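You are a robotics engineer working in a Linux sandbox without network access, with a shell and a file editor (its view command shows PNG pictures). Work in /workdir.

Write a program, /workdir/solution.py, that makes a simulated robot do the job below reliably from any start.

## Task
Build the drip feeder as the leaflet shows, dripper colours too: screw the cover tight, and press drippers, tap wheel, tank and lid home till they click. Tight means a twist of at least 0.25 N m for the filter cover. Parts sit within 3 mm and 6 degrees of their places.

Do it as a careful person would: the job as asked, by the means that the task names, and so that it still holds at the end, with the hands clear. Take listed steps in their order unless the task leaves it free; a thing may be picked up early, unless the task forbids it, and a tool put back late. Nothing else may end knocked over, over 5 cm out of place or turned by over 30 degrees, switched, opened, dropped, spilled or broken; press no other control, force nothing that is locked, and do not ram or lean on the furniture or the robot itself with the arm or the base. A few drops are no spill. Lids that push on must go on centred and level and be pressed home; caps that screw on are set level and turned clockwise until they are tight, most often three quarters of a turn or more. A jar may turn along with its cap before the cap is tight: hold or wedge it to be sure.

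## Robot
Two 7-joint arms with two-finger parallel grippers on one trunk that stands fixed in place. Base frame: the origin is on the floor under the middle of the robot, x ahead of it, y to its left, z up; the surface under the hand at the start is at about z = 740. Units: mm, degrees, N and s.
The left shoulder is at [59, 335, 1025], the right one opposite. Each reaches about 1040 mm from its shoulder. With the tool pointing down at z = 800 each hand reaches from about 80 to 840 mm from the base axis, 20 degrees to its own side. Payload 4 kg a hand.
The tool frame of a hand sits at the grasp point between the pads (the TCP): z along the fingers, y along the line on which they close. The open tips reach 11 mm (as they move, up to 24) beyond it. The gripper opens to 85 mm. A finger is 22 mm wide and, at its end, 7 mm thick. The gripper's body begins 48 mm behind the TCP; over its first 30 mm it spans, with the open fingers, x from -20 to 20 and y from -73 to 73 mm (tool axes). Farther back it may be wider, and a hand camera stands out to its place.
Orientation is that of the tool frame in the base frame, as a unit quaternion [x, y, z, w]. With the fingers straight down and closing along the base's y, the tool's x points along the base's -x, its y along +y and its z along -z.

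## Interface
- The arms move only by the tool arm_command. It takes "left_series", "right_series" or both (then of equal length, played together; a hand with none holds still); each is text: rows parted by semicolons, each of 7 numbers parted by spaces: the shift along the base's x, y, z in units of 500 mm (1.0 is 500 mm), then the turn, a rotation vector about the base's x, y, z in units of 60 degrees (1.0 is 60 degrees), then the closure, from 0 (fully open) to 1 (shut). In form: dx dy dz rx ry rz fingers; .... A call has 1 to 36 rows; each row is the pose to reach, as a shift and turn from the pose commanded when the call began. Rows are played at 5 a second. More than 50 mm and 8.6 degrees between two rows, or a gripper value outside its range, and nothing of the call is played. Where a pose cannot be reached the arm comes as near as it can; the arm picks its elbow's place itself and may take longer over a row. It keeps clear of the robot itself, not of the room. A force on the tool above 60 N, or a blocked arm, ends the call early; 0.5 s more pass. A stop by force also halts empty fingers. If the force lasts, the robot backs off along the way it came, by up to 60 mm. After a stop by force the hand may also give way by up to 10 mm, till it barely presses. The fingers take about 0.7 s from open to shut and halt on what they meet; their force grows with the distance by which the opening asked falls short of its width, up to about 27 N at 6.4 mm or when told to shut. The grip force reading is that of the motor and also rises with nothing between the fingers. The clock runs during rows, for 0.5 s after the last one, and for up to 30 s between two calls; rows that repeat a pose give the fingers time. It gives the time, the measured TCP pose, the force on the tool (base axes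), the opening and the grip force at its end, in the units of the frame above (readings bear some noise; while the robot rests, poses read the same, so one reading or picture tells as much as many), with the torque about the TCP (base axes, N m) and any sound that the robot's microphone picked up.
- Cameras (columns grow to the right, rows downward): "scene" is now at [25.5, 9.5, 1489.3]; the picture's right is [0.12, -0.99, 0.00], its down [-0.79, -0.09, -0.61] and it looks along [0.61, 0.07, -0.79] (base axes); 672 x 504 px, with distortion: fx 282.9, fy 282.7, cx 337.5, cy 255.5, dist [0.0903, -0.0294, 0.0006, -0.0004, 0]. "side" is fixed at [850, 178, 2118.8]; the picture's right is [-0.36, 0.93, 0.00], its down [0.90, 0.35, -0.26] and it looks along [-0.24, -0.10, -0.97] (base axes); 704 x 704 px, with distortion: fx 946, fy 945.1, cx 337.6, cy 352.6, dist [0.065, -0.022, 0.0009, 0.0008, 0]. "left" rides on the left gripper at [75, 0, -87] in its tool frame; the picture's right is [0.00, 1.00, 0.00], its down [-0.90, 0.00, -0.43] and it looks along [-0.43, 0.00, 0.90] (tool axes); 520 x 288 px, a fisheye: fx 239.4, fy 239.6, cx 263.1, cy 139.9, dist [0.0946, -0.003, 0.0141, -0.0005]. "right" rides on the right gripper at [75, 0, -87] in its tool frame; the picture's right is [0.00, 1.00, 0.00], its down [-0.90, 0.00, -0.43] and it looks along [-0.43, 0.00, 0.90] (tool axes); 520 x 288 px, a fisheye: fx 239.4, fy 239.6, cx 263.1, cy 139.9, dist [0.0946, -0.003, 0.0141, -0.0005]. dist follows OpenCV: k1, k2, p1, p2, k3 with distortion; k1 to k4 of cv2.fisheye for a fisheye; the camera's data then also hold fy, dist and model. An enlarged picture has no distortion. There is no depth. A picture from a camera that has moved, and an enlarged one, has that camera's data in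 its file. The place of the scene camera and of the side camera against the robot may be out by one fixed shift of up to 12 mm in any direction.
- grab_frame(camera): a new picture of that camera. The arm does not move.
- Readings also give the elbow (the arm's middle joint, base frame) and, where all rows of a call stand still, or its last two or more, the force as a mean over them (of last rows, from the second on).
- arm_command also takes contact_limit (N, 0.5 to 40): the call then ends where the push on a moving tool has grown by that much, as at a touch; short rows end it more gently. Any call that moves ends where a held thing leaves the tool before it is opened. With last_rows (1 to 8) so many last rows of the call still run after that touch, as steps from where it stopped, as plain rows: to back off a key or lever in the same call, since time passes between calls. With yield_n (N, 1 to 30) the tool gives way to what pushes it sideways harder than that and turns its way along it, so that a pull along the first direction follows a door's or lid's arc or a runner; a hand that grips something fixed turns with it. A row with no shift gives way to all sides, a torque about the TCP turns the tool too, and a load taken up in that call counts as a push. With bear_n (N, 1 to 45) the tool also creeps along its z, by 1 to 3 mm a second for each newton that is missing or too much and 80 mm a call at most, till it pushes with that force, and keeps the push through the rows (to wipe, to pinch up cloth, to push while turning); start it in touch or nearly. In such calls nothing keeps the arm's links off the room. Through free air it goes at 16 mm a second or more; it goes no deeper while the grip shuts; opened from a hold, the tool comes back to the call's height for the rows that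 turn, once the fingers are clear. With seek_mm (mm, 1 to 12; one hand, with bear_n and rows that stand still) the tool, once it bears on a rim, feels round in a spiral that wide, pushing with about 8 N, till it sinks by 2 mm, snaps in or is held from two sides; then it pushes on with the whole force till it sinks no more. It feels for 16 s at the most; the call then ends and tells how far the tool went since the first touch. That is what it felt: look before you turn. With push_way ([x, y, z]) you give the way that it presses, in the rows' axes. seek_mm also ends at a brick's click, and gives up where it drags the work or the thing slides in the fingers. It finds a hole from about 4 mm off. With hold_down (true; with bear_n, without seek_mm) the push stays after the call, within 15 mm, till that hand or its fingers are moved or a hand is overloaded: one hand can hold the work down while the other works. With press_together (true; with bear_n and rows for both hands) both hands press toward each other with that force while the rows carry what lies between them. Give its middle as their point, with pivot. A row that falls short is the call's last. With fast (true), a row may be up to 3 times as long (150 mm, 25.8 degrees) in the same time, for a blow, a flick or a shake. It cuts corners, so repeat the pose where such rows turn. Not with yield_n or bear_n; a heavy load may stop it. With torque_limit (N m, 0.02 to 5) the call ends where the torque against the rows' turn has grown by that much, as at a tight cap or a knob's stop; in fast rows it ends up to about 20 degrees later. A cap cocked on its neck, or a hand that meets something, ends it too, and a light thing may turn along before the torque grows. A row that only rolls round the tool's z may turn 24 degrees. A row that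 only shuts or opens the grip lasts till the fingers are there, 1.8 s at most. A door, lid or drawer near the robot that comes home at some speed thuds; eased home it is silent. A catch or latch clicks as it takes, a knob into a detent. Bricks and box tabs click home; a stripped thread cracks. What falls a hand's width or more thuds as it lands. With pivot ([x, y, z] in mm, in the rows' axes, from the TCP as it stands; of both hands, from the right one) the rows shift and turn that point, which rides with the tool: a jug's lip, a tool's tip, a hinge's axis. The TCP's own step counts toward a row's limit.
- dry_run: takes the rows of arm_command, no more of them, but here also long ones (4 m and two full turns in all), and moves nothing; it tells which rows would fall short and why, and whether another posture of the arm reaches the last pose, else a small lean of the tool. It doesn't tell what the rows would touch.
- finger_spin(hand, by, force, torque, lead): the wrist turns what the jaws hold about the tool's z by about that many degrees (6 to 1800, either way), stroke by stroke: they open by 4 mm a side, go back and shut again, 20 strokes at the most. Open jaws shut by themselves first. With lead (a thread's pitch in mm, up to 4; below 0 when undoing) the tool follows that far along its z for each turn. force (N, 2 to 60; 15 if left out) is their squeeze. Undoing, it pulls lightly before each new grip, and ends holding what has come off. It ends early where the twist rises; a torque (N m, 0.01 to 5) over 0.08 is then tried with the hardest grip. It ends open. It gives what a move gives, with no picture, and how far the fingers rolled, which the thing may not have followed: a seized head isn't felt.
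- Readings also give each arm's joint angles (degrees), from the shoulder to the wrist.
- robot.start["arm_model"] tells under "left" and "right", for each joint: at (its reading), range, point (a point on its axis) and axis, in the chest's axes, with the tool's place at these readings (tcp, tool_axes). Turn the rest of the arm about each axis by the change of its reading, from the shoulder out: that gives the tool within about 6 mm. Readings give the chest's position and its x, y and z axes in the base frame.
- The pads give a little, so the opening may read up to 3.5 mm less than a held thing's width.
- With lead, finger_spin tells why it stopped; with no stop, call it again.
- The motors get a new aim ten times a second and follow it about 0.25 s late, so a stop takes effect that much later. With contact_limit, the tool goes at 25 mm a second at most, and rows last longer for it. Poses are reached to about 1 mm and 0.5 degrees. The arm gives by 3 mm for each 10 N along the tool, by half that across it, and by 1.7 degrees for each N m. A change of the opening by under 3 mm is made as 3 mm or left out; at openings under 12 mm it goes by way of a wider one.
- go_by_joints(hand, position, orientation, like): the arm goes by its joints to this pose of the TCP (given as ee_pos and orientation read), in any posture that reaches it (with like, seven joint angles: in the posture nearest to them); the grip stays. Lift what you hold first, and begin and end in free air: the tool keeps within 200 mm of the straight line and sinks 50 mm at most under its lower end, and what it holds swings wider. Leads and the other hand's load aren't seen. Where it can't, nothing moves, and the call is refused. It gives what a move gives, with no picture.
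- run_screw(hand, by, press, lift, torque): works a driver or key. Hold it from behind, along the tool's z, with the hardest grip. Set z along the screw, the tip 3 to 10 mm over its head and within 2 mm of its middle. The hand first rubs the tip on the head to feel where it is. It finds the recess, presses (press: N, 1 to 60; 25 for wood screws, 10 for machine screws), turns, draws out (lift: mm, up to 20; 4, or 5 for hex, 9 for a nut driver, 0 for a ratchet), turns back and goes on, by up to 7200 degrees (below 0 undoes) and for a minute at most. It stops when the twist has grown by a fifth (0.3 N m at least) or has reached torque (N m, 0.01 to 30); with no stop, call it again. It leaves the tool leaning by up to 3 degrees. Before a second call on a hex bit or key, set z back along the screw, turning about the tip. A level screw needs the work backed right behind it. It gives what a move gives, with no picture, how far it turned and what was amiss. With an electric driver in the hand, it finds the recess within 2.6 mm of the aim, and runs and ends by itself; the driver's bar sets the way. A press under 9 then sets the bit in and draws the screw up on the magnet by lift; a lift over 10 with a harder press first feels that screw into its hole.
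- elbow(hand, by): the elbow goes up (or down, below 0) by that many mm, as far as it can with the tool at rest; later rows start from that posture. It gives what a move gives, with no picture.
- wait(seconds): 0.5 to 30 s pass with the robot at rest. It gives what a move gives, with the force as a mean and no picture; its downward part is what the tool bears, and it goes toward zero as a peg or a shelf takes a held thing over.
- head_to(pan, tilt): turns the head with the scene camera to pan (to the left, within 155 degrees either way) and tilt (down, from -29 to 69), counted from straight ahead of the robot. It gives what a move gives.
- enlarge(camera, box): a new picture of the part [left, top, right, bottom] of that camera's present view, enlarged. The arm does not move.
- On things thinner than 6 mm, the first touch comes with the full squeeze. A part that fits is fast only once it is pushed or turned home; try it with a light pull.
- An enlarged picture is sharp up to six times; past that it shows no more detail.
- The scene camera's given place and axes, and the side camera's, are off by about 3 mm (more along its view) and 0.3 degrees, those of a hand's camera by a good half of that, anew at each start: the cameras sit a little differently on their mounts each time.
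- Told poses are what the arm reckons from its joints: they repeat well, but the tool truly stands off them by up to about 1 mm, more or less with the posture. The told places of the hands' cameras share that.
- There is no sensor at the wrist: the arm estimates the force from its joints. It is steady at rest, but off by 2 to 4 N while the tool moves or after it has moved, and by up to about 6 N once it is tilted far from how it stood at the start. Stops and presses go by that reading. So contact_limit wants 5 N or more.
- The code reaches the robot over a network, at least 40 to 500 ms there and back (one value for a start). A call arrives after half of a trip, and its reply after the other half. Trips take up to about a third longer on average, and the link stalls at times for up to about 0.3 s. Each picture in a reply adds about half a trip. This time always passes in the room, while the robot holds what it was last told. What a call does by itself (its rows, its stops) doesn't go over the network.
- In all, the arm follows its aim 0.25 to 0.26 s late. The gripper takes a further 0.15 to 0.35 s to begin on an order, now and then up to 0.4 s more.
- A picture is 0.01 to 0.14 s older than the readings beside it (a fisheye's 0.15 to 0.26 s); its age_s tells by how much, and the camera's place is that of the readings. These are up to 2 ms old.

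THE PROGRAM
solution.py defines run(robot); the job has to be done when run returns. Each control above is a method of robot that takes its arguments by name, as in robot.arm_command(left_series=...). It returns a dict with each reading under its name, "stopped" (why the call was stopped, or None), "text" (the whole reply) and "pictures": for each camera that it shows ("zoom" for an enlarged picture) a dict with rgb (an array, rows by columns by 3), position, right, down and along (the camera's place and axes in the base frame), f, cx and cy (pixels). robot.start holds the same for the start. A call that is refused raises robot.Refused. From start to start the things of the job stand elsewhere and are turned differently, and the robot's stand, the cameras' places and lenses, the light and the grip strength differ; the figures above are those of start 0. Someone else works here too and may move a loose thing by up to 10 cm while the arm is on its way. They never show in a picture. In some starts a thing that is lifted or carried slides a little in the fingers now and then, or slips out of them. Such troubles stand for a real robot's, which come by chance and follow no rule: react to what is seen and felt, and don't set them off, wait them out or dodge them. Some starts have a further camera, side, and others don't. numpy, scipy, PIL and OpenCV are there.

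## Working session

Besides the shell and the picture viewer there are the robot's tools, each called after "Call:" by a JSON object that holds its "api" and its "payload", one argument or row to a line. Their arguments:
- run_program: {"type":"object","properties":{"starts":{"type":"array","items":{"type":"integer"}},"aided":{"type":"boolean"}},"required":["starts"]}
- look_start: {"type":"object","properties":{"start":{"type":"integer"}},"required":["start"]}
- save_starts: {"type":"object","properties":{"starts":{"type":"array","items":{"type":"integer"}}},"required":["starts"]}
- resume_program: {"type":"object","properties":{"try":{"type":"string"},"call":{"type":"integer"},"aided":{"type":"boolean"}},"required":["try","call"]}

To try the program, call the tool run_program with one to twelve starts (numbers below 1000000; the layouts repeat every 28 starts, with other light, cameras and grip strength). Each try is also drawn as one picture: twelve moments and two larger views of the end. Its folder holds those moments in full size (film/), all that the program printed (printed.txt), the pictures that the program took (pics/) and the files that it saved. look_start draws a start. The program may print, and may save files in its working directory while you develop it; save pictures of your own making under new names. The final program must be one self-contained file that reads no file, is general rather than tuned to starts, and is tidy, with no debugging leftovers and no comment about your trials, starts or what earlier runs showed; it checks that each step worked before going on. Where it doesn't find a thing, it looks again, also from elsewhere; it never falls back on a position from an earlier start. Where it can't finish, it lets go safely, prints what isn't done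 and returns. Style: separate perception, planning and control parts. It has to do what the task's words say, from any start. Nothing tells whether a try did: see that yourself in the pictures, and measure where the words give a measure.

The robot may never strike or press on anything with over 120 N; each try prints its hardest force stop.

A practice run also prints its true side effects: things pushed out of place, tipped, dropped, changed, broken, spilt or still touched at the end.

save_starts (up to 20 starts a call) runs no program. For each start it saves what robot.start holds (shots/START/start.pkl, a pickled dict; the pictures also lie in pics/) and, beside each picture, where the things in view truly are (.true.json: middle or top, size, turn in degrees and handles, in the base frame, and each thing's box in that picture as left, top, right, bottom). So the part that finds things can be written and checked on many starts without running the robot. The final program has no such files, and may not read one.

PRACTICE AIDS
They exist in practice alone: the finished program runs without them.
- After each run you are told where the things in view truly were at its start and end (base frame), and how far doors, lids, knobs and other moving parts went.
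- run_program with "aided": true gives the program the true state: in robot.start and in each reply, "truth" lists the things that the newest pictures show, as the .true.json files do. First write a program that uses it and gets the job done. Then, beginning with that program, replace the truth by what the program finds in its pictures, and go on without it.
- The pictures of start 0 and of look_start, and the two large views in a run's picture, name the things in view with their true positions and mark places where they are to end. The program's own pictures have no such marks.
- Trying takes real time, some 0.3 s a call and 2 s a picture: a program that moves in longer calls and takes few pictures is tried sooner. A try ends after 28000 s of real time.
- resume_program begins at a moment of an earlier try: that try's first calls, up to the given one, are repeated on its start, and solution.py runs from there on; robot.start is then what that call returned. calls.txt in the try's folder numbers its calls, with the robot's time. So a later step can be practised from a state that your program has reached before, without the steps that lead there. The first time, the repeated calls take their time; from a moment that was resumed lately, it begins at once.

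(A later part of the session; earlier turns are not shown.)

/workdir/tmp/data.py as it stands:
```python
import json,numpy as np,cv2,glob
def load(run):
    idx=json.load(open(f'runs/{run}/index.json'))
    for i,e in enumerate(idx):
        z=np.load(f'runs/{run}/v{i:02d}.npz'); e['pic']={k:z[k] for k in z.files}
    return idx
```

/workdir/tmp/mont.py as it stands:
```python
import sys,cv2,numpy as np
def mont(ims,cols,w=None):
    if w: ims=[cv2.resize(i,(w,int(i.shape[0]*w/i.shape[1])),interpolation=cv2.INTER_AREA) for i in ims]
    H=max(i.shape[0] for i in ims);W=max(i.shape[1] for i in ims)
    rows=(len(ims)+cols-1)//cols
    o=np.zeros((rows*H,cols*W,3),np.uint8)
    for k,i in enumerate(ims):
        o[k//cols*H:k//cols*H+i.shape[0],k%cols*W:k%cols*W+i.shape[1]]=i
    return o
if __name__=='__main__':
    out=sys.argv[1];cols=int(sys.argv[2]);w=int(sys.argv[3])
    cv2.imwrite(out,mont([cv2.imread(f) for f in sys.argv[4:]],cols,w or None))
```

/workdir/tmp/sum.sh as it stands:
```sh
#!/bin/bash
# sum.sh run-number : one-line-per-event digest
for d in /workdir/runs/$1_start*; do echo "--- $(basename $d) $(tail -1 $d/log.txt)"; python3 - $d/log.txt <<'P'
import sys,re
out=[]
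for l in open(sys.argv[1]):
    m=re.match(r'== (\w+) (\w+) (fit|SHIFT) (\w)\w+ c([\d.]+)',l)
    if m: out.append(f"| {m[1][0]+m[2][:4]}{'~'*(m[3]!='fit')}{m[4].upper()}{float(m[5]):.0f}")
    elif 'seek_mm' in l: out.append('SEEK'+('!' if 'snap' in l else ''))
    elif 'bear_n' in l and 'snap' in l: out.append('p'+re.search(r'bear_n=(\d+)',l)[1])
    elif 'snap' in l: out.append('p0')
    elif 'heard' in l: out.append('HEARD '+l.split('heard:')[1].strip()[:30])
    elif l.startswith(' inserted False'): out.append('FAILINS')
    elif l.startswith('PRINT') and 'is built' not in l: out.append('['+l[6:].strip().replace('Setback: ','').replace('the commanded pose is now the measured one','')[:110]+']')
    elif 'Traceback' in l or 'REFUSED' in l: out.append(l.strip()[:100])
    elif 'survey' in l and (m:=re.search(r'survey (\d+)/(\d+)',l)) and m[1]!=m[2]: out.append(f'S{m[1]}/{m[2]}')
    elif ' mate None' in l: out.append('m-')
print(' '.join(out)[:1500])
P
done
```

```bash
cd /workdir && cat src/c_perception.py
```

```text
# ----------------------------------------------------------------------------------------
# Perception: pictures, paints and edges
# ----------------------------------------------------------------------------------------

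# Middle and spread of each paint in (log red/green, log blue/green, log brightness).
PAINTS = {
    "table": ((-0.23, 0.10, 4.7), (0.06, 0.07, 0.6)),
    "wood": ((0.28, -0.55, 5.0), (0.09, 0.14, 0.6)),
    "cloth": ((0.14, -0.29, 4.8), (0.05, 0.05, 0.5)),
    "red": ((1.15, -0.2, 4.8), (0.3, 0.2, 0.6)),
    "orange": ((1.05, -0.9, 4.8), (0.22, 0.33, 0.6)),
    "green": ((-0.8, -0.75, 4.5), (0.25, 0.25, 0.6)),
    "blue": ((-0.48, 0.58, 4.7), (0.17, 0.17, 0.6)),
    "yellow": ((0.28, -1.85, 5.2), (0.13, 0.5, 0.5)),
    "white": ((0.02, -0.09, 5.15), (0.07, 0.08, 0.35)),
    "black": ((0.05, -0.05, 3.8), (0.08, 0.09, 0.35)),
}
BLENDS = {"grey": ("white", "black", "cloth")}
FABRICS = ("cloth", "white", "wood", "orange", "red")
CLEAR_EDGE = 0.014
LEAST_SCORE = 0.3


class View:
    """A pinhole picture and the place it was taken from."""

    def __init__(self, rgb, frame, focal, middle):
        self.rgb, self.frame, self.focal, self.middle = rgb, frame, focal, middle
        self.size = vec(*rgb.shape[1::-1])

    @classmethod
    def of(cls, picture):
        axes = Rotation.from_matrix(np.array([picture[key] for key in ("right", "down", "along")]).T)
        return cls(np.asarray(picture["rgb"]), Frame(vec(*picture["position"]), axes.as_matrix()),
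                   float(picture["f"]), vec(picture["cx"], picture["cy"]))

    @classmethod
    def mosaic(cls, tiles):
        """One view out of several that were taken from the same place."""
        focal = min(tile.focal for tile in tiles)
        low = np.min([-tile.middle / tile.focal for tile in tiles], 0) * focal
        high = np.max([(tile.size - tile.middle) / tile.focal for tile in tiles], 0) * focal
        rgb = np.zeros((*(high - low).astype(int)[::-1], 3), np.uint8)
        for tile in tiles:
            scale = focal / tile.focal
            mapping = np.c_[scale * np.eye(2), -low - scale * tile.middle]
            cv2.warpAffine(tile.rgb, mapping, rgb.shape[1::-1], rgb, borderMode=cv2.BORDER_TRANSPARENT)
        return cls(rgb, tiles[0].frame, focal, -low)

    @property
    def eye(self):
        return self.frame.p

    def project(self, points):
        local = self.frame.to_local(points)
        return local[..., :2] / np.maximum(local[..., 2:], 1) * self.focal + self.middle

    def shows(self, points, margin=0.0):
        pixels = self.project(points)
        return ((pixels > margin) & (pixels < self.size - 1 - margin)).all(-1)

    def on_level(self, pixel, z):
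        ray = self.frame.R @ np.r_[(pixel - self.middle) / self.focal, 1]
        return self.eye + ray * (z - self.eye[2]) / min(ray[2], -0.05)

    def scale(self, point):
        """Pixels to a millimetre at this point."""
        return self.focal / max(self.frame.to_local(point)[2], 1)

    @cached_property
    def smooth(self):
        return cv2.GaussianBlur(self.rgb.astype(np.float32), (0, 0), 0.8)

    @cached_property
    def paints(self):
        """For each paint, how likely each pixel is to show it."""
        red, green, blue = cv2.split(np.log(self.smooth + 10))
        tones = red - green, blue - green, np.maximum(np.maximum(red, green), blue)
        odds = {name: np.square(np.square(1 / (1 + sum(np.square((tone - mean) / spread) for tone, mean, spread
                                                       in zip(tones, *paint)) / 5))) / float(np.prod(paint[1]))
                for name, paint in PAINTS.items()}
        total = sum(odds.values()) + 1e-3
        paints = {name: value / total * self.rgb.any(2) for name, value in odds.items()}
        return paints | {name: sum(paints[one] for one in blend) for name, blend in BLENDS.items()}

    def sample(self, image, pixels):
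        grid = np.atleast_3d(pixels).astype(np.float32)
        return cv2.remap(image, grid[..., 0], grid[..., 1], cv2.INTER_LINEAR, borderMode=cv2.BORDER_REPLICATE)

    def cover(self, hulls, grow=0):
        """Mask of the pixels covered by these convex hulls."""
        mask = np.zeros(self.rgb.shape[:2], np.uint8)
        for hull in hulls:
            fill_hull(mask, self.project(hull), 1)
        return cv2.dilate(mask, np.ones((2 * grow + 1,) * 2, np.uint8)) > 0

    def edge_offsets(self, pixels, normals, reach):
        """How far along each normal the nearest clear edge lies, and how strong it is."""
        steps = np.arange(-np.ceil(reach) - 1.5, np.ceil(reach) + 1.6, 0.5)
        lines = pixels[:, None] + steps[:, None] * normals[:, None]
        sideways = 1.3 * normals[:, None, ::-1] * vec(1, -1)
        profile = sum(self.sample(self.smooth, lines + k * sideways) for k in (-1, 0, 1)) / 3
        slope = (profile[:, 4:] - profile[:, :-4]) / 2
        tone = profile.mean(1, keepdims=True)
        strength = norm(contrast(slope, tone))
        before, here, after, steps = strength[:, :-2], strength[:, 1:-1], strength[:, 2:], steps[3:-3]
        merit = np.minimum(here, 0.05 + here / 3) * np.exp(-(steps / reach) ** 2) * (here >= before) * (here > after)
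        pick = np.arange(len(pixels)), merit.argmax(1)
        bend = np.minimum(before[pick] - 2 * here[pick] + after[pick], -1e-9)
        offsets = steps[pick[1]] + np.clip(0.25 * (before[pick] - after[pick]) / bend, -0.25, 0.25)
        return offsets, here[pick] * (merit[pick] > 0)


def contrast(slope, tone):
    """A colour slope against the colour around it; a change of hue counts for more than one of light."""
    shading = (slope * unit(tone)).sum(-1, keepdims=True) * unit(tone)
    return (shading + 2.5 * (slope - shading)) / (norm(tone)[..., None] + 40)


def edge_field(rgb):
    """At each pixel the edge's direction as (cos, sin) of twice its angle, times its clearness."""
    across, down = (contrast(cv2.Sobel(rgb, -1, *order, scale=1 / 8), rgb) for order in ((1, 0), (0, 1)))
    twice = np.dstack([(across ** 2 - down ** 2).sum(-1), 2 * (across * down).sum(-1)])
    clearness = np.clip(np.sqrt(norm(twice)) / CLEAR_EDGE / 2 - 0.3, 0, 1)
    return cv2.GaussianBlur((unit(twice) * clearness[..., None]).astype(np.float32), (0, 0), 0.7)


def fill_hull(canvas, pixels, value):
    corners = cv2.convexHull(np.clip(np.round(pixels * 16), -1e6, 1e6).astype(np.int32))
    cv2.fillConvexPoly(canvas, corners, value, shift=4)


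def blobs(mask, least_area):
    """Middle, lower corner and upper corner of each large enough blob, largest first."""
    _, _, stats, middles = cv2.connectedComponentsWithStats(mask.astype(np.uint8))
    order = [i for i in np.argsort(-stats[:, 4]) if i and stats[i, 4] >= least_area]
    return [(middles[i], stats[i, :2], stats[i, :2] + stats[i, 2:4]) for i in order]


# ----------------------------------------------------------------------------------------
# Perception: matching and fitting models
# ----------------------------------------------------------------------------------------

def match_things(view, things, low, high, cell, unsure=None):
    """Slide each thing, level, to where it fits best in a box of the picture, and score it.

    The picture is shrunk by `cell`. The paint of the pixels `unsure` tells nothing.
    """
    size = np.maximum(((high - low) / cell).astype(int), 1)

    def shrunk(image):
        crop = cv2.warpAffine(image, np.c_[np.eye(2), -low], (size * cell).astype(int), borderMode=cv2.BORDER_REPLICATE)
        return cv2.resize(crop, size, interpolation=cv2.INTER_AREA)

    def overlap(image, template):
        return cv2.matchTemplate(image, template.astype(np.float32), cv2.TM_CCORR)

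    doubt = 0 if unsure is None else shrunk(unsure.astype(np.float32))
    paints = {paint: shrunk(view.paints[paint]) * (1 - doubt) for _, paint in things[0].patches(view.eye)
              if paint != "hollow"}
    edges, matched = edge_field(shrunk(view.smooth)), []
    for thing in things:
        patches = [(view.project(hull) / cell, paint) for hull, paint in thing.patches(view.eye)]
        spread = np.vstack([pixels for pixels, _ in patches])
        origin = spread.min(0) - 3
        canvas = np.zeros(np.minimum(spread.max(0) + 4 - origin, size).astype(int)[::-1], np.uint8)
        labels = {paint: i + 1 for i, (_, paint) in enumerate(patches)}
        for pixels, paint in patches:
            fill_hull(canvas, pixels - origin, labels[paint])
        masks = {paint: canvas == labels[paint] for paint in paints}
        band = (cv2.dilate(canvas, np.ones((5, 5), np.uint8)) > 0) & (canvas == 0)
        painted = sum(overlap(paints[paint] + 0.2 * doubt, mask) for paint, mask in masks.items())
        painted /= sum(mask.sum() for mask in masks.values()) + 2 * overlap(paints[thing.colour], band) + 1

        pixels, normals, lengths = draw_outline(view, *thing.outline(view.eye))
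        spots = np.clip(np.round(pixels / cell - origin).astype(int), 0, np.array(canvas.shape[::-1]) - 1)
        lines = np.zeros((*canvas.shape, 2))
        np.add.at(lines, tuple(spots.T[::-1]), doubled(normals) * lengths[:, None] / lengths.sum())

        _, score, _, at = cv2.minMaxLoc((painted + 0.15) * (overlap(edges, lines) + 0.15))
        pixel = view.project(thing.centre) + low + (np.array(at) + 0.5 - origin) * cell - 0.5
        shift = view.on_level(pixel, thing.centre[2]) - thing.centre
        matched.append(replace(thing.moved(Frame(shift, np.eye(3))), score=score))
    return sorted(matched, key=lambda thing: -thing.score)


def draw_outline(view, points, stretches):
    """Pixels, normals and lengths in the picture of an outline's samples."""
    pixels = view.project(points)
    along = 100 * (view.project(points + stretches / 100) - pixels)
    return pixels, unit(along)[:, ::-1] * vec(1, -1), norm(along)


def doubled(normals):
    """Directions as (cos, sin) of twice their angle, so that opposite ones are alike."""
    return np.c_[normals ** 2 @ (1, -1), 2 * normals.prod(1)]


def slide_outline(view, thing, blockers, slack):
    """Shift a thing level, by up to `slack`, and turn it a little, to where its outline lies most on edges."""
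    points, stretches = unhidden(*thing.outline(view.eye), view.eye, blockers)
    points, stretches = points[view.shows(points)], stretches[view.shows(points)]
    if not len(points):
        return thing
    lines = doubled(draw_outline(view, points, stretches)[1])
    edges = cv2.GaussianBlur(edge_field(view.smooth), (0, 0), 0.5 * view.scale(thing.centre))
    steps = np.arange(-slack, slack + 0.1)
    motions = [Frame(vec(x, y, 0), np.eye(3)) @ Frame(thing.centre - spin @ thing.centre, spin)
               for spin in turn(UP, np.linspace(-0.15, 0.15, 5) * slack) for x in steps for y in steps]
    pixels = view.project(np.array([motion.to_world(points) for motion in motions]))
    return thing.moved(motions[(view.sample(edges, pixels) * lines).sum((1, 2)).argmax()])


@dataclass
class Fit:
    """A fitted thing with the lengths (mm) of its visible outline that do and do not lie on edges."""
    thing: object
    hit: float
    missed: float

    @property
    def support(self):
        return self.hit / (self.hit + self.missed + 1e-9)


def fit_edges(view, thing, spreads, reach, blockers=(), axes=np.eye(3)):
    """Move a thing till its outline lies on the picture's edges.

    `spreads` tell how far it is expected to shift (mm) along and turn (degrees) about the axes,
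    `reach` how far from the outline (pixels) edges are sought at first.
    """
    stiffness = 1 / np.square(np.r_[spreads[:3], np.radians(spreads[3:])] + 1e-5)
    total, scale = np.zeros(6), view.scale(thing.centre)
    for turn_number, span in enumerate(np.r_[reach, np.geomspace(reach, max(2, 0.5 * scale), 5)]):
        if turn_number % 4 == 0:
            points, stretches = unhidden(*thing.outline(view.eye), view.eye, blockers)
            points, stretches = points[view.shows(points, 3)], stretches[view.shows(points, 3)]
            if len(points) < 12:
                return Fit(thing, 0.0, 1.0)
        pixels, normals, lengths = draw_outline(view, points, stretches)
        offsets, strength = view.edge_offsets(pixels, normals, span)
        local = view.frame.to_local(points)
        gain = np.c_[normals, -(normals * local[:, :2]).sum(1) / local[:, 2]] * view.focal / local[:, 2:]
        gain = gain @ view.frame.R.T
        rows = np.c_[gain @ axes, cross(points - thing.centre, gain) @ axes]
        clear = np.clip(strength / CLEAR_EDGE - 0.4, 0, 1)
        trust, step = clear * np.minimum(lengths / lengths.mean(), 1), np.zeros(6)
        for tolerance in (span, span / 2, span / 3):
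            weights = trust / (1 + ((offsets - rows @ step) / tolerance) ** 2) ** 2 / span
            step = np.linalg.solve((rows.T * weights) @ rows + np.diag(stiffness),
                                   rows.T @ (weights * offsets) - stiffness * total)
        total += step
        spin = Rotation.from_rotvec(axes @ step[3:]).as_matrix()
        motion = Frame(thing.centre + axes @ step[:3] - spin @ thing.centre, spin)
        thing, points, stretches = thing.moved(motion), motion.to_world(points), stretches @ spin.T
    hits = clear * np.exp(-((offsets - rows @ step) / (0.6 * span)) ** 4)
    return Fit(thing, hits @ lengths / scale, (1 - hits) @ lengths / scale)


def find_camera_error(view, gripper):
    """How far (tool axes) a hand's camera truly sits from its told place, by where it sees the pads."""
    fit = fit_edges(view, gripper, (5, 5, 5, 0, 0, 0), 5 * view.scale(gripper.centre))
    return -gripper.tool.to_local(fit.thing.centre) if fit.support > 0.5 else None


def paint_share(view, part, unsure):
    """How much of a part's picture has the paint that it should have; unsure pixels count little."""
    patches = [(view.project(hull), paint) for hull, paint in part.patches(view.eye)]
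    spread = np.vstack([pixels for pixels, _ in patches])
    low, high = np.clip([spread.min(0), spread.max(0) + 2], 0, view.size).astype(int)
    canvas, window = np.zeros((high - low)[::-1] + 1, np.uint8), np.s_[low[1]:high[1], low[0]:high[0]]
    for label, (pixels, _) in enumerate(patches):
        fill_hull(canvas, pixels - low, label + 1)
    shares = [np.where(unsure[window], 0.2, view.paints[paint][window])[canvas[:-1, :-1] == label + 1]
              for label, (_, paint) in enumerate(patches) if paint != "hollow"]
    return float(np.concatenate(shares + [[0]]).mean())


# ----------------------------------------------------------------------------------------
# Perception: finding the fixtures, the leaflet's colours and the parts
# ----------------------------------------------------------------------------------------

GRID_LOW, GRID_HIGH, GRID_CELL = vec(120, -960), vec(1200, 960), 4.0


def level_grid(view):
    """The pixels that show a grid over the plane of the table's top."""
    x, y = np.meshgrid(*(np.arange(low, high, GRID_CELL) for low, high in zip(GRID_LOW, GRID_HIGH)), indexing="ij")
    points = np.stack([x, y, np.full(x.shape, TABLE_Z)], -1)
    return view.project(points), view.shows(points)


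def find_table(view):
    """The corners of the table's top, as far as it shows."""
    pixels, shown = level_grid(view)
    labels, count = ndimage.label(ndimage.binary_opening((view.sample(view.paints["table"], pixels) > 0.5) & shown, iterations=4))
    large = np.flatnonzero(np.bincount(labels.ravel()) * GRID_CELL ** 2 > 150 ** 2)
    cells = np.argwhere(np.isin(labels, large[large > 0]))
    return GRID_LOW + GRID_CELL * cv2.boxPoints(cv2.minAreaRect(cells.astype(np.int32)))


def find_fixture(view, kind, start, height_spread):
    """The board, feeder or leaflet, sought around a first guess of its place."""
    found = kind(Frame(start, np.eye(3)))
    scale = view.scale(start)
    for yaws, cell, margin in ((np.arange(-40.0, 41.0, 4.0), 10, 220), (np.arange(-3.0, 3.1), 4, 60)):
        guesses = [replace(found, frame=found.frame.turned(turn(UP, yaw), found.centre)) for yaw in yaws]
        pixels = view.project(np.vstack([hull for hull, _ in found.patches(view.eye)]))
        found = match_things(view, guesses, pixels.min(0) - margin * scale, pixels.max(0) + margin * scale,
                             cell * scale)[0]
    fits = [fit_edges(view, replace(found, frame=found.frame.shifted(shift)), (20, 20, height_spread, 0, 0, 5), 8 * scale)
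            for shift in (0 * X, 6 * X, -6 * X)]
    best = max(fits, key=lambda fit: fit.support)
    return replace(best.thing, score=best.support)


def find_fixtures(view):
    """The world of the table, the board, the feeder and the leaflet, from a view of the whole table."""
    def largest(paint, z):
        spots = [view.on_level(spot[0], z) for spot in blobs(cv2.blur(view.paints[paint], (9, 9)) > 0.5, 2000)]
        return next((spot for spot in spots if inset(table, spot) > 50), vec(*table.mean(0), z))

    table = find_table(view)
    board = find_fixture(view, Board, largest("wood", BOARD_Z), 15)
    foot = largest("white", TABLE_Z + 130) - vec(65, 0, 130 + BOARD_Z - board.centre[2])
    return World(table, board, find_fixture(view, Feeder, board.centre, 2), find_fixture(view, Leaflet, foot, 2))


def read_colour_order(view, leaflet):
    """The dripper colours of the leaflet's view from above, left to right, or None."""
    across, up = np.meshgrid(np.arange(0, -leaflet.WIDTH / 2, -0.5), np.arange(0, leaflet.LENGTH / 3, 0.5))
    pixels = view.project(leaflet.sheet.to_world(np.stack([0 * up, across, up], -1)))
    dots = []
    for colour in DRIPPER_COLOURS:
        inked = (view.sample(view.paints[colour], pixels) > 0.4).astype(np.uint8)
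        dots += [(*middle, colour) for middle, _, _ in blobs(cv2.dilate(inked, np.ones((5, 5), np.uint8)), 120)]
    for first in dots:
        row = sorted(dot for dot in dots if abs(dot[1] - first[1]) < 12)
        gaps = np.diff([dot[0] for dot in row])
        if len(row) == len(Feeder.HOLES) and gaps.max() < 1.3 * gaps.min():
            return [dot[2] for dot in row]
    return None


def attitudes(shape):
    """Axes along which a loose part may point."""
    tilts = (0, 18, 60, 76, 90, 104, 120, 180) if shape.long else (0, 15, 30, 45, 60, 90, 130, 150, 180)
    counts = [1 if tilt % 180 == 0 else 30 if shape.long and tilt == 90 else 16 if 40 < tilt < 125 else 8
              for tilt in tilts]
    return [turn(UP, 360 * i / count) @ turn(Y, tilt) @ UP for tilt, count in zip(tilts, counts) for i in range(count)]


def is_stable(part):
    """Whether the part stands or lies as it would on level ground."""
    return part.axis[2] > 0.99 or (part.shape.long and abs(part.axis[2]) < 0.1)


def settle(view, world, part, window):
    """Slide a part along its line of sight, by `window` at most, to the nearest place where it rests."""
    ray = (view.eye - part.centre) / (view.eye - part.centre)[2]
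    rises = np.linspace(-window, window, 21)
    gaps = world.drop_heights(part, part.centre + rises[:, None] * ray, 1.5 + 2 / view.scale(part.centre))
    rises = (rises - gaps)[np.abs(gaps) <= window / 10]
    if not len(rises):
        return part, False
    return replace(part, centre=part.centre + ray * rises[np.abs(rises).argmin()]), True


def refine_loose(view, world, part, unsure, blockers, reach):
    """Fit a part that rests somewhere; gives the evidence for it, and the part scored by edges and paints."""
    tilt = 2.5 if is_stable(part) else 10
    part, _ = settle(view, world, part, 22)
    part = max((fit_edges(view, spun, (12, 12, 5, tilt, tilt, 15), reach, blockers) for spun in part.spins()),
               key=lambda fit: fit.hit).thing
    if is_stable(part):
        part, tilt = replace(part, axis=unit(part.axis * (UP if part.axis[2] > 0.5 else 1 - UP))), 0.2
    part, rests = settle(view, world, part, 10)
    fit = fit_edges(view, part, (8, 8, 0.5 if rests else 4, tilt, tilt, 10), reach / 2 + 1, blockers)
    paint = paint_share(view, fit.thing, unsure)
    usual = (1 if rests else 0.85) * (1 if is_stable(fit.thing) else 0.85 if fit.thing.axis[2] > -0.5 else 0.75)
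    return fit.hit * fit.support * (0.5 + paint) * usual, replace(fit.thing, score=fit.support * np.sqrt(paint))


def fit_in_box(view, world, shape, colour, low, high, unsure, blockers):
    """The best fit of a shape whose middle shows in or near a box of the picture."""
    middle = (low + high) / 2
    ground = view.on_level(middle, BOARD_Z + shape.radius)
    ground[2] = world.floor_under(ground[None], 3)[0]
    guesses = []
    for axis in attitudes(shape):
        lift = -Part(shape, colour, np.zeros(3), axis).footing()[:, 2].min()
        guesses.append(Part(shape, colour, view.on_level(middle, ground[2] + lift), axis))
    scale = view.scale(guesses[0].centre)
    margin = 1.5 * shape.size * scale
    cell = max(np.sqrt(shape.radius) * scale / 3.2, 1)
    matches = match_things(view, guesses, low - margin, high + margin, cell, unsure)
    matches.sort(key=lambda part: -part.score * (1 if is_stable(part) else 0.85))
    picks = []
    for part in matches:
        spacing = 13 if len(picks) < 4 else 40
        if len(picks) < 7 and part.score > max(0.13, 0.55 * matches[0].score) \
                and all(angle_between(part.axis, pick.axis) > spacing for pick in picks):
            picks.append(part)
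    fits = [refine_loose(view, world, part, unsure, blockers, 2 + 1.5 * cell) for part in picks]
    return max(fits, key=lambda fit: fit[0], default=(0, None))[1]


def find_parts(view, world, shape, colour, count, taken, blockers):
    """Up to `count` loose parts of one kind outside the pixels `taken`, best first."""
    found, tried, taken = [], [], taken.copy()
    scale = view.scale(view.on_level(view.size / 2, BOARD_Z))
    grain = np.ones((int(0.38 * min(shape.radius, shape.half) * scale) + 1,) * 2, np.uint8)
    while len(tried) < count + 6:
        mask = cv2.morphologyEx(((view.paints[colour] > 0.5) & ~taken).astype(np.uint8), cv2.MORPH_OPEN, grain)
        spots = [spot for spot in blobs(mask, 0.35 * (shape.radius * scale) ** 2)
                 if all(norm(spot[0] - old) > 2 for old in tried) and norm(spot[2] - spot[1]) < 220 * scale
                 and inset(world.table, view.on_level(spot[0], BOARD_Z)) > -15]
        if not spots:
            break
        middle, low, high = spots[0]
        tried.append(middle)
        part = fit_in_box(view, world, shape, colour, low, high, taken, blockers)
        if part is None:
            continue
        inner, outer = (view.cover(part.hulls(), grow) for grow in (2, 2 + int(5 * scale)))
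        part.score *= 1 - (view.paints[colour] * ~taken)[outer & ~inner].mean()
        if part.score > LEAST_SCORE:
            found.append(part)
            taken |= inner
    return sorted(found, key=lambda part: -part.score)[:count]


def find_heaps(view, world):
    """The cloths: whatever large thing lies on the table and is not of the kit."""
    pixels, shown = level_grid(view)
    top = view.cover([np.c_[world.table, np.full(4, TABLE_Z)]]) & ~hidden_by(view, world.solids()[1:])
    fabric = (view.sample(sum(view.paints[paint] for paint in FABRICS) * top, pixels) > 0.5) & shown
    labels, count = ndimage.label(ndimage.binary_opening(ndimage.binary_closing(fabric, iterations=2), iterations=3))
    heaps = [ndimage.binary_fill_holes(labels == i + 1) for i in range(count)]
    depth = ndimage.distance_transform_edt
    return [Heap(GRID_LOW, GRID_CELL, GRID_CELL * (depth(~heap) - depth(heap)))
            for heap in heaps if heap.sum() * GRID_CELL ** 2 > 80 ** 2]


def hidden_by(view, solids, grow=0):
    """Mask of the pixels behind those of the solids that lie before the camera."""
    corners = [solid.corners() for solid in solids]
    return view.cover([points for points in corners if view.frame.to_local(points)[:, 2].min() > 5], grow)


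def find_again(view, world, part, gripper):
    """A loose part, which the world does not list, as it lies now near where it was; or None."""
    unsure = hidden_by(view, gripper.solids() + solids_of(world.loose + world.built))
    pixel, slack = view.project(part.centre), 8 * view.scale(part.centre)
    found = fit_in_box(view, world, part.shape, part.colour, pixel - slack, pixel + slack, unsure,
                       world.floors() + gripper.solids())
    return found if found is not None and found.score > LEAST_SCORE else None


def fit_held(view, gripper, part):
    """A part between the pads, where it was or where it has slid to; None if it does not show there."""
    sight, across = unit(part.centre - view.eye), gripper.tool.R[:, 1]
    axes = np.array([cross(across, sight), across, sight]).T
    blockers, scale = gripper.solids(), view.scale(part.centre)
    unsure = hidden_by(view, blockers)
    if part.shape is SEAL:
        part = replace(part, squash=across * max(1 - gripper.opening / 2 / SEAL.radius, 0))

    def tried(shift, swing):
        start = replace(part, centre=part.centre + axes[:, 0] * shift, axis=turn(across, swing) @ part.axis)
        wobble = 6 if part.shape.lobes else 1
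        spreads = 2, 0.6, 3, wobble, 3, wobble
        fit = max((fit_edges(view, spun, spreads, 2.5 * scale, blockers, axes) for spun in start.spins()),
                  key=lambda fit: fit.hit)
        fit = fit_edges(view, fit.thing, spreads, scale, blockers, axes)
        paint = paint_share(view, fit.thing, unsure)
        return fit.hit * fit.support * (0.5 + paint), replace(fit.thing, score=fit.support * np.sqrt(paint))

    evidence, found = tried(0, 0.0)
    if found.score < 0.6 or norm(found.centre - part.centre) > 2.5:
        others = [tried(shift, swing) for shift in (0, 4, -4, 8, -8) for swing in (0.0, 15.0, -15.0, 32.0, -32.0)]
        _, found = max([(1.1 * evidence, found)] + others, key=lambda one: one[0])
    return replace(found, squash=np.zeros(3)) if found.score > LEAST_SCORE else None


def fit_feeder(view, world, point, blockers, slack):
    """The feeder as it stands now, at most about `slack` from where it was; None if it does not show there.

    The fit is truest around `point`.
    """
    assembly = slide_outline(view, Assembly(world.feeder, world.built, point), blockers, slack)
    fit = fit_edges(view, assembly, (3, 3, 1, 0, 0, 1), 1.8 * view.scale(point), blockers)
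    return fit.thing.feeder if fit.hit > 120 and fit.support > 0.45 else None


def fit_upright(view, part, blockers):
    """A part that stands at its height but has some play, as it stands now; None if too little of it shows."""
    fit = fit_edges(view, part, (1.5, 1.5, 0.3, 0, 0, 0), 2 * view.scale(part.centre), blockers)
    return fit.thing if fit.hit > 50 and fit.support > 0.5 else None


def fit_seated(view, part, blockers):
    """A part as it sits at or near its place, or None if it does not show there."""
    scale = view.scale(part.centre)
    fits = [fit_edges(view, replace(part, centre=part.centre + rise * UP), (1, 1, 3, 3, 3, 0), 2 * scale, blockers)
            for rise in (0, 3, 6, 10)]
    best = max(fits, key=lambda fit: fit.hit * fit.support)
    return best.thing if best.support > 0.45 else None


def find_loose(view, world, wanted, hidden):
    """The wanted kinds of parts that lie loose in a view of the table, outside the pixels `hidden`."""
    taken = hidden | hidden_by(view, solids_of(world.built) + world.leaflet.solids()[:1], 3)
    found = []
    for shape, colour in sorted(set(wanted), key=lambda kind: (SEARCH_ORDER.index(kind[0]), kind[1])):
        alike = colour in ("black", "grey") and hidden_by(view, world.feeder.solids(), 3)
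        for part in find_parts(view, world, shape, colour, wanted.count((shape, colour)), taken | alike, world.floors()[1:]):
            taken |= view.cover(part.hulls(), 2)
            found.append(part)
    return found
```

```bash
cd /workdir && tmp/sum.sh 016; grep -n "^==\|PRINT\|again" runs/016_start5/log.txt | cut -c1-230 | head -90
```

```text
--- 016_start14 END cpu 248.54 t 1256.9 calls 513
| rdripR5 p18 | gdripR5 [the fingers missed the green dripper.] | gdripR5 SEEK p12 | rdripR6 p18 | bdripR7 p18 | bdrip~R3 [the fingers met something on their way to the blue dripper.] | bdrip~R3 | bdripR6 p18 | gdrip~R4 | gdripR5 p18 | twheeR1 p18 | fscreL3 | osealR3 | oseal~R11 | osealR2 FAILINS [the orange seal has slid too far in the fingers.] | osealR3 | osealR2 | fcoveR1 | ftankL3 m- m- [the feeder is not where it was.] | ftankL2 SEEK p18 | tlidL2 p12
--- 016_start21 END cpu 150.53 t 903.1 calls 427
| rdripR5 p18 | bdripR6 p25 | gdripL7 p18 | bdrip~R1 | bdripR5 p18 | rdrip~R1 | rdripR5 p18 | gdrip~R4 [the right arm was stopped in row 3 (right hand): the held thing left the tool; .] | gdrip~R4 [the fingers met something on their way to the green dripper.] | gdrip~L5 | gdripR5 p18 | twheeR1 p12 | fscreR6 | osealR4 | fcoveL1 | ftankR2 p25 | tlidL2 SEEK!
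--- 016_start24 END cpu 239.97 t 1130.8 calls 535
| bdripL3 | bdripL5 p18 | gdripR6 p12 | gdripL6 p18 | rdripR6 p12 | bdrip~R2 [the right arm was stopped in row 15 (right hand): the held thing left the tool; .] | bdripR5 p18 | rdripR6 p12 | twheeR2 p12 | fscreL3 | osealL3 FAILINS FAILINS FAILINS [the orange seal does not go home.] | osealR2 | fcoveL1 m- m- | ftankL3 m- m- [the feeder is not where it was.] | ftankR2 [the feed tank is not where it was.] S1/2 | ftankR2 | ftankR3 | ftankR2 m- m- [the feeder is not where it was.] | ftankL2 m- m- p25 | tlidR2 m- p12
--- 016_start5 END cpu 2093.28 t 1264.6 calls 398
| gdripR5 p18 | bdripR6 p18 | bdripL6 p18 | gdrip~R7 | gdrip~R9 | rdrip~R11 [the fingers met something on their way to the red dripper.] | gdrip~R7 [the fingers met something on their way to the green dripper.] | gdrip~R8 | gdrip~R10 [the fingers met something on their way to the green dripper.] | gdrip~R8 | gdrip~R10 | gdripR7 | gdrip~R11 [the fingers met something on their way to the green dripper.] | gdrip~R10 [the fingers met something on their way to the green dripper.] | gdrip~R10 | rdrip~R11 [the fingers met something on their way to the red dripper.] | gdrip~R11 [the fingers met something on their way to the green dripper.] | gdrip~R10 [the fingers met something on their way to the green dripper.] | gdrip~R10 [the right arm was stopped in row 3 (right hand): the held thing left the tool; .] | gdrip~R9 | gdrip~R10 [the fingers met something on their way to the green dripper.] | gdrip~R10 | rdrip~R12 [the fingers met something on their way to the red dripper.] | gdrip~R10 [the fingers met something on their way to the green dripper.] | gdrip~R11 [the fingers met something on their way to the green dripper.] | gdrip~R11 [the fingers met something on their way to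 the green dripper.] | gdrip~R12 [the fingers met something on their way to the green dripper.] | gdripR14 [the fingers met something on their way to the green dripper.] [Not done: red dripper, red dripper, green dripper, tap wheel, filter screen, orange seal, filter cover, feed t]
10:== green dripper fit right c5.0 at [ 476.3 -138.2  750.1] ax [ 1.   0.  -0.2] mid [-7.   0.  20.3] open 36.5 z [ 0.2 -0.1 -1. ] gz [ 1.  -0.2 -0.2] 5.7s
12: d1 again green dripper moved [ 1.6  1.2 -0.3] ax [-0.84, 0.54, -0.0] s 0.89 err [-0.1  1.  -0.2] tilt 90/90
34:== blue dripper fit right c5.5 at [ 536.3 -483.3  750.2] ax [ 1.  -0.  -0.2] mid [-7.   0.  20.3] open 36.5 z [-0.2 -0.1 -1. ] gz [ 0.6  0.7 -0.2] 3.9s
37: d8 again blue dripper moved [ 2.3  2.2 -0.3] ax [0.81, 0.58, -0.0] s 0.82 err [ 1.5 -0.1 -0.1] tilt 90/90
61:== blue dripper fit left c5.6 at [ 488.5 -210.9  750.1] ax [ 1.  -0.  -0.2] mid [-7.   0.  20.3] open 36.5 z [ 0.2 -0.1 -1. ] gz [ 0.8 -0.5 -0.2] 3.1s
64: d15 again blue dripper moved [ 1.9  0.9 -0.2] ax [-0.94, 0.35, -0.0] s 0.83 err [ 0.4 -0.  -0.1] tilt 90/90
86:== green dripper SHIFT right c7.3 at [ 598.2 -417.6  750.2] ax [ 0. -1.  0.] mid [-7.   0.  29.5] open 25.25 z [ 0.  0. -1.] gz [ 0.2 -0.1 -1. ] 53.4s
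89: d22 again green dripper moved [-6.4 10.1 -0. ] ax [0.98, -0.21, -0.0] s 0.55 err [-0.2  2.5 -9.9] tilt 90/90
90:== green dripper SHIFT right c9.1 at [ 591.8 -407.5  750.1] ax [ 0.6 -0.8  0. ] mid [-7.   0.  30.8] open 35.18 z [ 0.  0. -1.] gz [ 0.  0. -1.] 65.1s
92: d23 again green dripper moved [-2.2 -0.6 -2.5] ax [0.0, -0.0, 1.0] s 0.52 err [ -2.4   1.9 -12.4] tilt 90/0
93:== red dripper SHIFT right c10.8 at [ 592.7 -331.2  750.2] ax [-0.9  0.   0.3] mid [-0.   0.  19.3] open 36.17 z [-0.2 -0.3 -0.9] gz [-0.4 -0.1 -0.9] 74.5s
95: d24 again red dripper moved [-10.6  -2.4   0. ] ax [0.48, 0.88, -0.0] s 0.59 err [-3.9 -8.6 -9.8] tilt 90/90
100:PRINT Setback: the fingers met something on their way to the red dripper.
103:== green dripper SHIFT right c7.2 at [ 598.3 -417.7  750.2] ax [0. 1. 0.] mid [ 7.  -0.  29.5] open 25.25 z [ 0.  0. -1.] gz [ 0.   0.7 -0.7] 54.4s
105: d26 again green dripper moved [-6.4  3.6 -0.1] ax [-0.97, 0.24, -0.0] s 0.54 err [-0.1 -4.2 -9.9] tilt 90/90
110:PRINT Setback: the fingers met something on their way to the green dripper.
113:== green dripper SHIFT right c7.5 at [ 598.3 -417.7  750.2] ax [-0.6  0.8  0. ] mid [ 7.  -0.  30.8] open 35.18 z [ 0.  0. -1.] gz [ 0.  0. -1.] 56.5s
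115: d28 again green dripper moved [-4.3  4.9  1.1] ax [0.99, -0.15, 0.08] s 0.59 err [ 2.  -2.8 -8.7] tilt 90/85
116:== green dripper SHIFT right c10.5 at [ 594.  -412.8  751.3] ax [-1.   0.  -0.1] mid [ 7.   0.  29.4] open 26.13 z [ 0.  0. -1.] gz [ 0.  0. -1.] 63.4s
118: d29 again green dripper moved [ 0.6  2.3 -0.9] ax [0.98, -0.2, 0.0] s 0.56 err [ 2.6 -0.5 -9.7] tilt 90/90
123:PRINT Setback: the fingers met something on their way to the green dripper.
126:== green dripper SHIFT right c8.4 at [ 598.3 -417.6  750.2] ax [-0.  1.  0.] mid [-7.  -0.  29.5] open 25.25 z [ 0.1  0.6 -0.8] gz [-0.3  0.3 -0.9] 59.0s
128: d31 again green dripper moved [-4.3 11.2  0.1] ax [0.98, -0.21, 0.0] s 0.5 err [ 2.   3.6 -9.8] tilt 90/90
129:== green dripper SHIFT right c10.5 at [ 594.  -406.4  750.2] ax [ 1. -0. -0.] mid [ 0.   0.  19.3] open 36.17 z [ 0.  0. -1.] gz [ 0.  0. -1.] 67.5s
131: d32 again green dripper moved [-0.8 -5.8  9.4] ax [0.25, 0.15, 0.96] s 0.58 err [ 1.2 -2.3 -0.4] tilt 90/17
132:== green dripper fit right c6.8 at [ 593.2 -412.3  759.6] ax [ 0.5 -0.  -0.8] mid [-3.5 -0.  23.8] open 36.5 z [-0.2  0.4 -0.9] gz [-0.3  0.5 -0.8] 7.2s
134: d33 again green dripper moved [-2.9  2.8 -9.4] ax [0.98, -0.21, 0.0] s 0.51 err [-1.7  0.5 -9.7] tilt 90/90
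135:== green dripper SHIFT right c10.7 at [ 590.3 -409.5  750.3] ax [ 0.8  0.6 -0. ] mid [-0.  -0.  19.1] open 40.74 z [ 0.  0. -1.] gz [ 0.  0. -1.] 64.2s
137: d34 again green dripper moved [-0.7 -4.3 -0. ] ax [-0.98, 0.19, 0.0] s 0.51 err [-2.4 -3.7 -9.8] tilt 90/90
142:PRINT Setback: the fingers met something on their way to the green dripper.
145:== green dripper SHIFT right c9.8 at [ 598.3 -417.7  750.2] ax [0. 1. 0.] mid [ 7.  -0.  29.5] open 25.25 z [ 0.  0. -1.] gz [ 0.5  0.6 -0.7] 48.9s
147: d36 again green dripper moved [-6.4  4.9 -0.1] ax [0.98, -0.21, 0.0] s 0.5 err [-0.1 -2.8 -9.9] tilt 90/90
152:PRINT Setback: the fingers met something on their way to the green dripper.
155:== green dripper SHIFT right c10.0 at [ 598.1 -417.6  750.2] ax [-0.6  0.8  0. ] mid [ 7.  -0.  30.8] open 35.18 z [ 0.  0. -1.] gz [ 0.  0. -1.] 50.1s
157: d38 again green dripper moved [-4.4  4.6  1.2] ax [0.98, -0.15, 0.08] s 0.65 err [ 1.7 -3.  -8.6] tilt 90/85
158:== red dripper SHIFT right c11.2 at [ 593.3 -331.5  750.2] ax [-0. -1. -0.] mid [ 0.   0.1 17.7] open 54.88 z [ 0.  0. -1.] gz [-0.   0.2 -1. ] 54.0s
160: d39 again red dripper moved [-3.8  4.7 -0. ] ax [-0.44, -0.9, 0.0] s 0.65 err [  3.5  -1.8 -10.9] tilt 90/90
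165:PRINT Setback: the fingers met something on their way to the red dripper.
168:== green dripper SHIFT right c10.6 at [ 598.1 -417.6  750.2] ax [-0. -1.  0.] mid [-7.   0.  29.5] open 25.25 z [ 0.  0. -1.] gz [ 0.2 -0.1 -1. ] 56.0s
170: d41 again green dripper moved [-6.1  9.6  0.1] ax [0.98, -0.21, -0.0] s 0.5 err [ 0.   2.  -9.7] tilt 90/90
175:PRINT Setback: the fingers met something on their way to the green dripper.
178:== green dripper SHIFT right c9.7 at [ 598.1 -417.7  750.2] ax [-0.6 -0.8  0. ] mid [ 0.   0.  30.8] open 29.18 z [ 0.  0. -1.] gz [ 0.  0. -1.] 68.9s
180: d43 again green dripper moved [-4.4  8.4  0.3] ax [-0.97, 0.23, -0.0] s 0.53 err [ 1.7  0.7 -9.5] tilt 90/90
185:PRINT Setback: the fingers met something on their way to the green dripper.
188:== green dripper SHIFT right c10.0 at [ 598.1 -417.7  750.2] ax [ 0.6 -0.8  0. ] mid [-7.   0.  30.8] open 35.18 z [ 0.  0. -1.] gz [ 0.  0. -1.] 71.2s
190: d45 again green dripper moved [-6.7  4.   9.3] ax [0.26, -0.16, 0.95] s 0.55 err [-0.6 -3.7 -0.5] tilt 90/18
196:PRINT Setback: the right arm was stopped in row 3 (right hand): the held thing left the tool; the commanded pose is now the measured one.
199:== green dripper SHIFT right c8.9 at [ 597.8 -418.7  750.1] ax [ 0. -1.  0.] mid [ 7.   0.  29.5] open 25.25 z [ 0.3  0.6 -0.8] gz [ 0.  0. -1.] 69.9s
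201: d47 again green dripper moved [-0.7 21.4 -0.2] ax [0.91, -0.41, -0.0] s 0.66 err [  6.   13.7 -10.1] tilt 90/90
202:== green dripper SHIFT right c10.4 at [ 597.  -397.3  749.9] ax [-0.  1.  0.] mid [-4.  -0.1 17.7] open 54.88 z [ 0.  0. -1.] gz [ 0.  0. -1.] 76.5s
205: d48 again green dripper moved [ -6.3 -19.4   0.2] ax [0.91, -0.42, -0.0] s 0.55 err [-0.3 -5.7 -9.8] tilt 90/90
210:PRINT Setback: the fingers met something on their way to the green dripper.
213:== green dripper SHIFT right c10.1 at [ 597.8 -418.6  750.1] ax [-0.9  0.   0.3] mid [ 4.   0.  19.3] open 30.19 z [ 0.3 -0.1 -0.9] gz [-0.4  0.1 -0.9] 72.8s
215: d50 again green dripper moved [1.5 4.4 0. ] ax [0.92, -0.39, -0.0] s 0.63 err [ 8.3 -3.3 -9.8] tilt 90/90
216:== red dripper SHIFT right c11.5 at [ 593.3 -331.5  750.2] ax [-0.8 -0.5  0.3] mid [ 4.   0.  19.1] open 40.55 z [ 0.  -0.3 -0.9] gz [-0.2 -0.4 -0.9] 75.5s
218: d51 again red dripper moved [-6.3 -3.1  0.2] ax [-0.45, -0.89, 0.0] s 0.55 err [  1.   -9.6 -10.6] tilt 90/90
223:PRINT Setback: the fingers met something on their way to the red dripper.
226:== green dripper SHIFT right c10.2 at [ 597.8 -418.6  750.2] ax [-0.9  0.  -0.3] mid [-4.  -0.  30.9] open 26.08 z [-0.3  0.1 -0.9] gz [ 0.2  0.4 -0.9] 74.1s
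228: d53 again green dripper moved [-6.8  7.8  0.1] ax [0.91, -0.42, 0.0] s 0.59 err [-0.   0.1 -9.8] tilt 90/90
233:PRINT Setback: the fingers met something on their way to the green dripper.
236:== green dripper SHIFT right c11.2 at [ 597.8 -418.6  750.2] ax [ 1. -0.  0.] mid [-7.  0. 31.] open 22.32 z [ 0.  0. -1.] gz [ 0.  0. -1.] 75.7s
238: d55 again green dripper moved [-11.    7.7  -2.4] ax [0.0, -0.0, 1.0] s 0.52 err [ -4.2   0.  -12.2] tilt 90/0
243:PRINT Setback: the fingers met something on their way to the green dripper.
246:== green dripper SHIFT right c11.4 at [ 597.8 -418.6  750.2] ax [-0.  1.  0.] mid [-7.  -0.  29.5] open 25.25 z [ 0.3  0.6 -0.8] gz [-0.3  0.3 -0.9] 77.4s
248: d57 again green dripper moved [-3.9 10.8  0.1] ax [0.91, -0.42, -0.0] s 0.56 err [ 2.9  3.2 -9.8] tilt 90/90
253:PRINT Setback: the fingers met something on their way to the green dripper.
256:== green dripper SHIFT right c11.5 at [ 597.7 -418.6  750.2] ax [-0.6  0.6 -0.5] mid [-7.  -0.  21.1] open 34.7 z [-0.3  0.6 -0.8] gz [-0.2  0.6 -0.8] 78.3s
258: d59 again green dripper moved [-7.5 10.9  0.2] ax [0.91, -0.42, 0.0] s 0.57 err [-0.8  3.3 -9.6] tilt 90/90
263:PRINT Setback: the fingers met something on their way to the green dripper.
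266:== green dripper fit right c13.6 at [ 597.8 -418.7  750.2] ax [ 0.9 -0.  -0.4] mid [-3.5  0.  23.8] open 36.5 z [-0.3  0.3 -0.9] gz [ 0.6  0.7 -0.4] 79.6s
268: d61 again green dripper moved [-15.1  11.5   0.1] ax [0.93, -0.38, -0.0] s 0.56 err [-8.3  3.8 -9.7] tilt 90/90
273:PRINT Setback: the fingers met something on their way to the green dripper.
275:PRINT Not done: red dripper, red dripper, green dripper, tap wheel, filter screen, orange seal, filter cover, feed tank, tank lid.
```

```bash
cd /workdir && head -10 runs/016_start5/log.txt | cut -c1-330; python3 tmp/mont.py tmp/m.jpg 3 500 runs/016_start5/d022.jpg runs/016_start5/d024.jpg runs/016_start5/d026.jpg; cat tmp/lib.py
```

```text
  #2 t6 l 23 p [ 768.4  268.6 1263.1] F [-0.6 -1.2 -2. ] Tz 0.18 o 60.4 g 0.1
  #4 t11 l 22 p [ 500.7  620.8 1030.5] F [0.9 0.6 0.2] Tz 0.05 o 60.4 g 0.1
  #6 t13 l 7 p [ 380.6  560.7 1000. ] F [0.2 0.3 1.7] Tz 0.14 o 60.4 g 0.0
  #9 t16 r 9 p [ 380.1 -560.4 1000.3] F [ 0.   0.2 -0.6] Tz -0.08 o 60.4 g 0.0
fixtures 0.49 0.8 0.75 [[240.0, -852.0], [1036.0, -852.0], [1036.0, 668.0], [240.0, 668.0]]
  #22 t26 r 15 p [596.9 -92.5 949.8] F [-0.1  0.3 -0.4] Tz 0.01 o 85.2 g 0.0
colours ['red', 'green', 'blue', 'red', 'blue', 'green']
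 d0 survey 12/12 25s [88, 84, 90, 71, 69, 67, 90, 79, 80, 58, 72, 77]
prepared head [-10.7   2.3  -0.4] feeder [606.7 -90.1 749.5] 0.68 board [639.7  53.6 750. ] cams [ 3.6 -0.8 -1.3] [ 0.  -0.6  2.8]
== green dripper fit right c5.0 at [ 476.3 -138.2  750.1] ax [ 1.   0.  -0.2] mid [-7.   0.  20.3] open 36.5 z [ 0.2 -0.1 -1. ] gz [ 1.  -0.2 -0.2] 5.7s
import sys; sys.path.insert(0,'/workdir/tmp')
exec(compile(''.join(open(f).read() for f in sorted(__import__('glob').glob('/workdir/src/*.py'))),'/workdir/tmp/all.py','exec'))
open('/workdir/tmp/all.py','w').write(''.join(open(f).read() for f in sorted(__import__('glob').glob('/workdir/src/*.py'))))
from data import *; from mont import mont
import time
np.set_printoptions(precision=2,suppress=True,linewidth=170)
def draw(view,things,blockers=(),im=None,z=1):
    if im is None:
        im=np.clip((view.rgb[:,:,::-1]/255.)**.8*255,0,255).astype(np.uint8)
        im=cv2.resize(im,None,fx=z,fy=z,interpolation=cv2.INTER_CUBIC)
    for t in things:
        px=view.project(unhidden(*t.outline(view.eye),view.eye,blockers)[0])
        for p in px: cv2.circle(im,tuple(np.round(((p+.5)*z-.5)*16).astype(int)),16,(255,0,255),-1,cv2.LINE_AA,4)
    return im
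def tool_of(e,side): return Frame(vec(*e['read'][side+'_ee_pos']),Rotation.from_quat(e['read'][side+'_orientation']).as_matrix())
def views(run):
    idx=json.load(open(f'/workdir/runs/{run}/index.json'))
    for i,e in enumerate(idx):
        e['view']=View(cv2.imread(f'/workdir/runs/{run}/v{i:03d}.png')[:,:,::-1].copy(),Frame(vec(*e['p']),np.array(e['R'])),e['focal'],vec(*e['middle'])) if 'rgb' not in e else None
    return idx
def truth0(s):
    T={}
    for c in ('side','scene'):
        for t in json.load(open(f'/workdir/shots/{s%28}/pics/000_{c}.true.json'))['things']: T[t['name'],tuple(t.get('centre',()))]=t
    return list(T.values())
STARTS=[0,4,7,8,13,14,16,21]
import pickle,glob
SH={s.name:s for s in SEARCH_ORDER}
def table_of(c): return c[:2]+np.array([(-410,-755),(390,-755),(390,755),(-410,755)],float)
def unplain(x):
    if isinstance(x,tuple) and x and isinstance(x[0],str):
        k=x[0]
        if k=='Part': return Part(SH[x[1]],*x[2:])
        if k=='Gripper': return Gripper(Frame(x[1],x[2]),x[3])
        if k in('Board','Feeder','Leaflet'): return globals()[k](Frame(x[1],x[2]),x[3])
        if k=='World': return World(x[7] if len(x)>7 else table_of(x[1][1]),unplain(x[1]),unplain(x[2]),unplain(x[3]),[Heap(*h) for h in x[4]],unplain(x[5]),unplain(x[6]))
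        if k=='Shape': return SH[x[1]]
    if isinstance(x,list) and x and isinstance(x[0],tuple): return [unplain(y) for y in x]
    return x
def dump(f):
    d=pickle.load(open(f if f.startswith(('/','runs')) else f'/workdir/runs/{f}.pkl','rb'))
    d={k:unplain(v) for k,v in d.items()}
    d['view']=View(cv2.imdecode(d['png'],1),Frame(d['p'],d['R']),d['focal'],d['middle']); d['file']=f
    if 'world' in d and 'part' in d:
        m=[p for p in d['world'].loose if norm(p.centre-d['part'].centre)<1e-6]
        if m: d['part']=m[0]
    return d
def dumps(pat,tag):
    for f in sorted(glob.glob(f'runs/{pat}/d*.pkl')):
        if pickle.load(open(f,'rb'))['tag']==tag: yield dump(f)
def true_of(d,part):
    T=[t for t in d['truth'] or [] if t['name']==part.name]
    return min(T,key=lambda t:norm(part.centre-t['centre'])) if T else None
```

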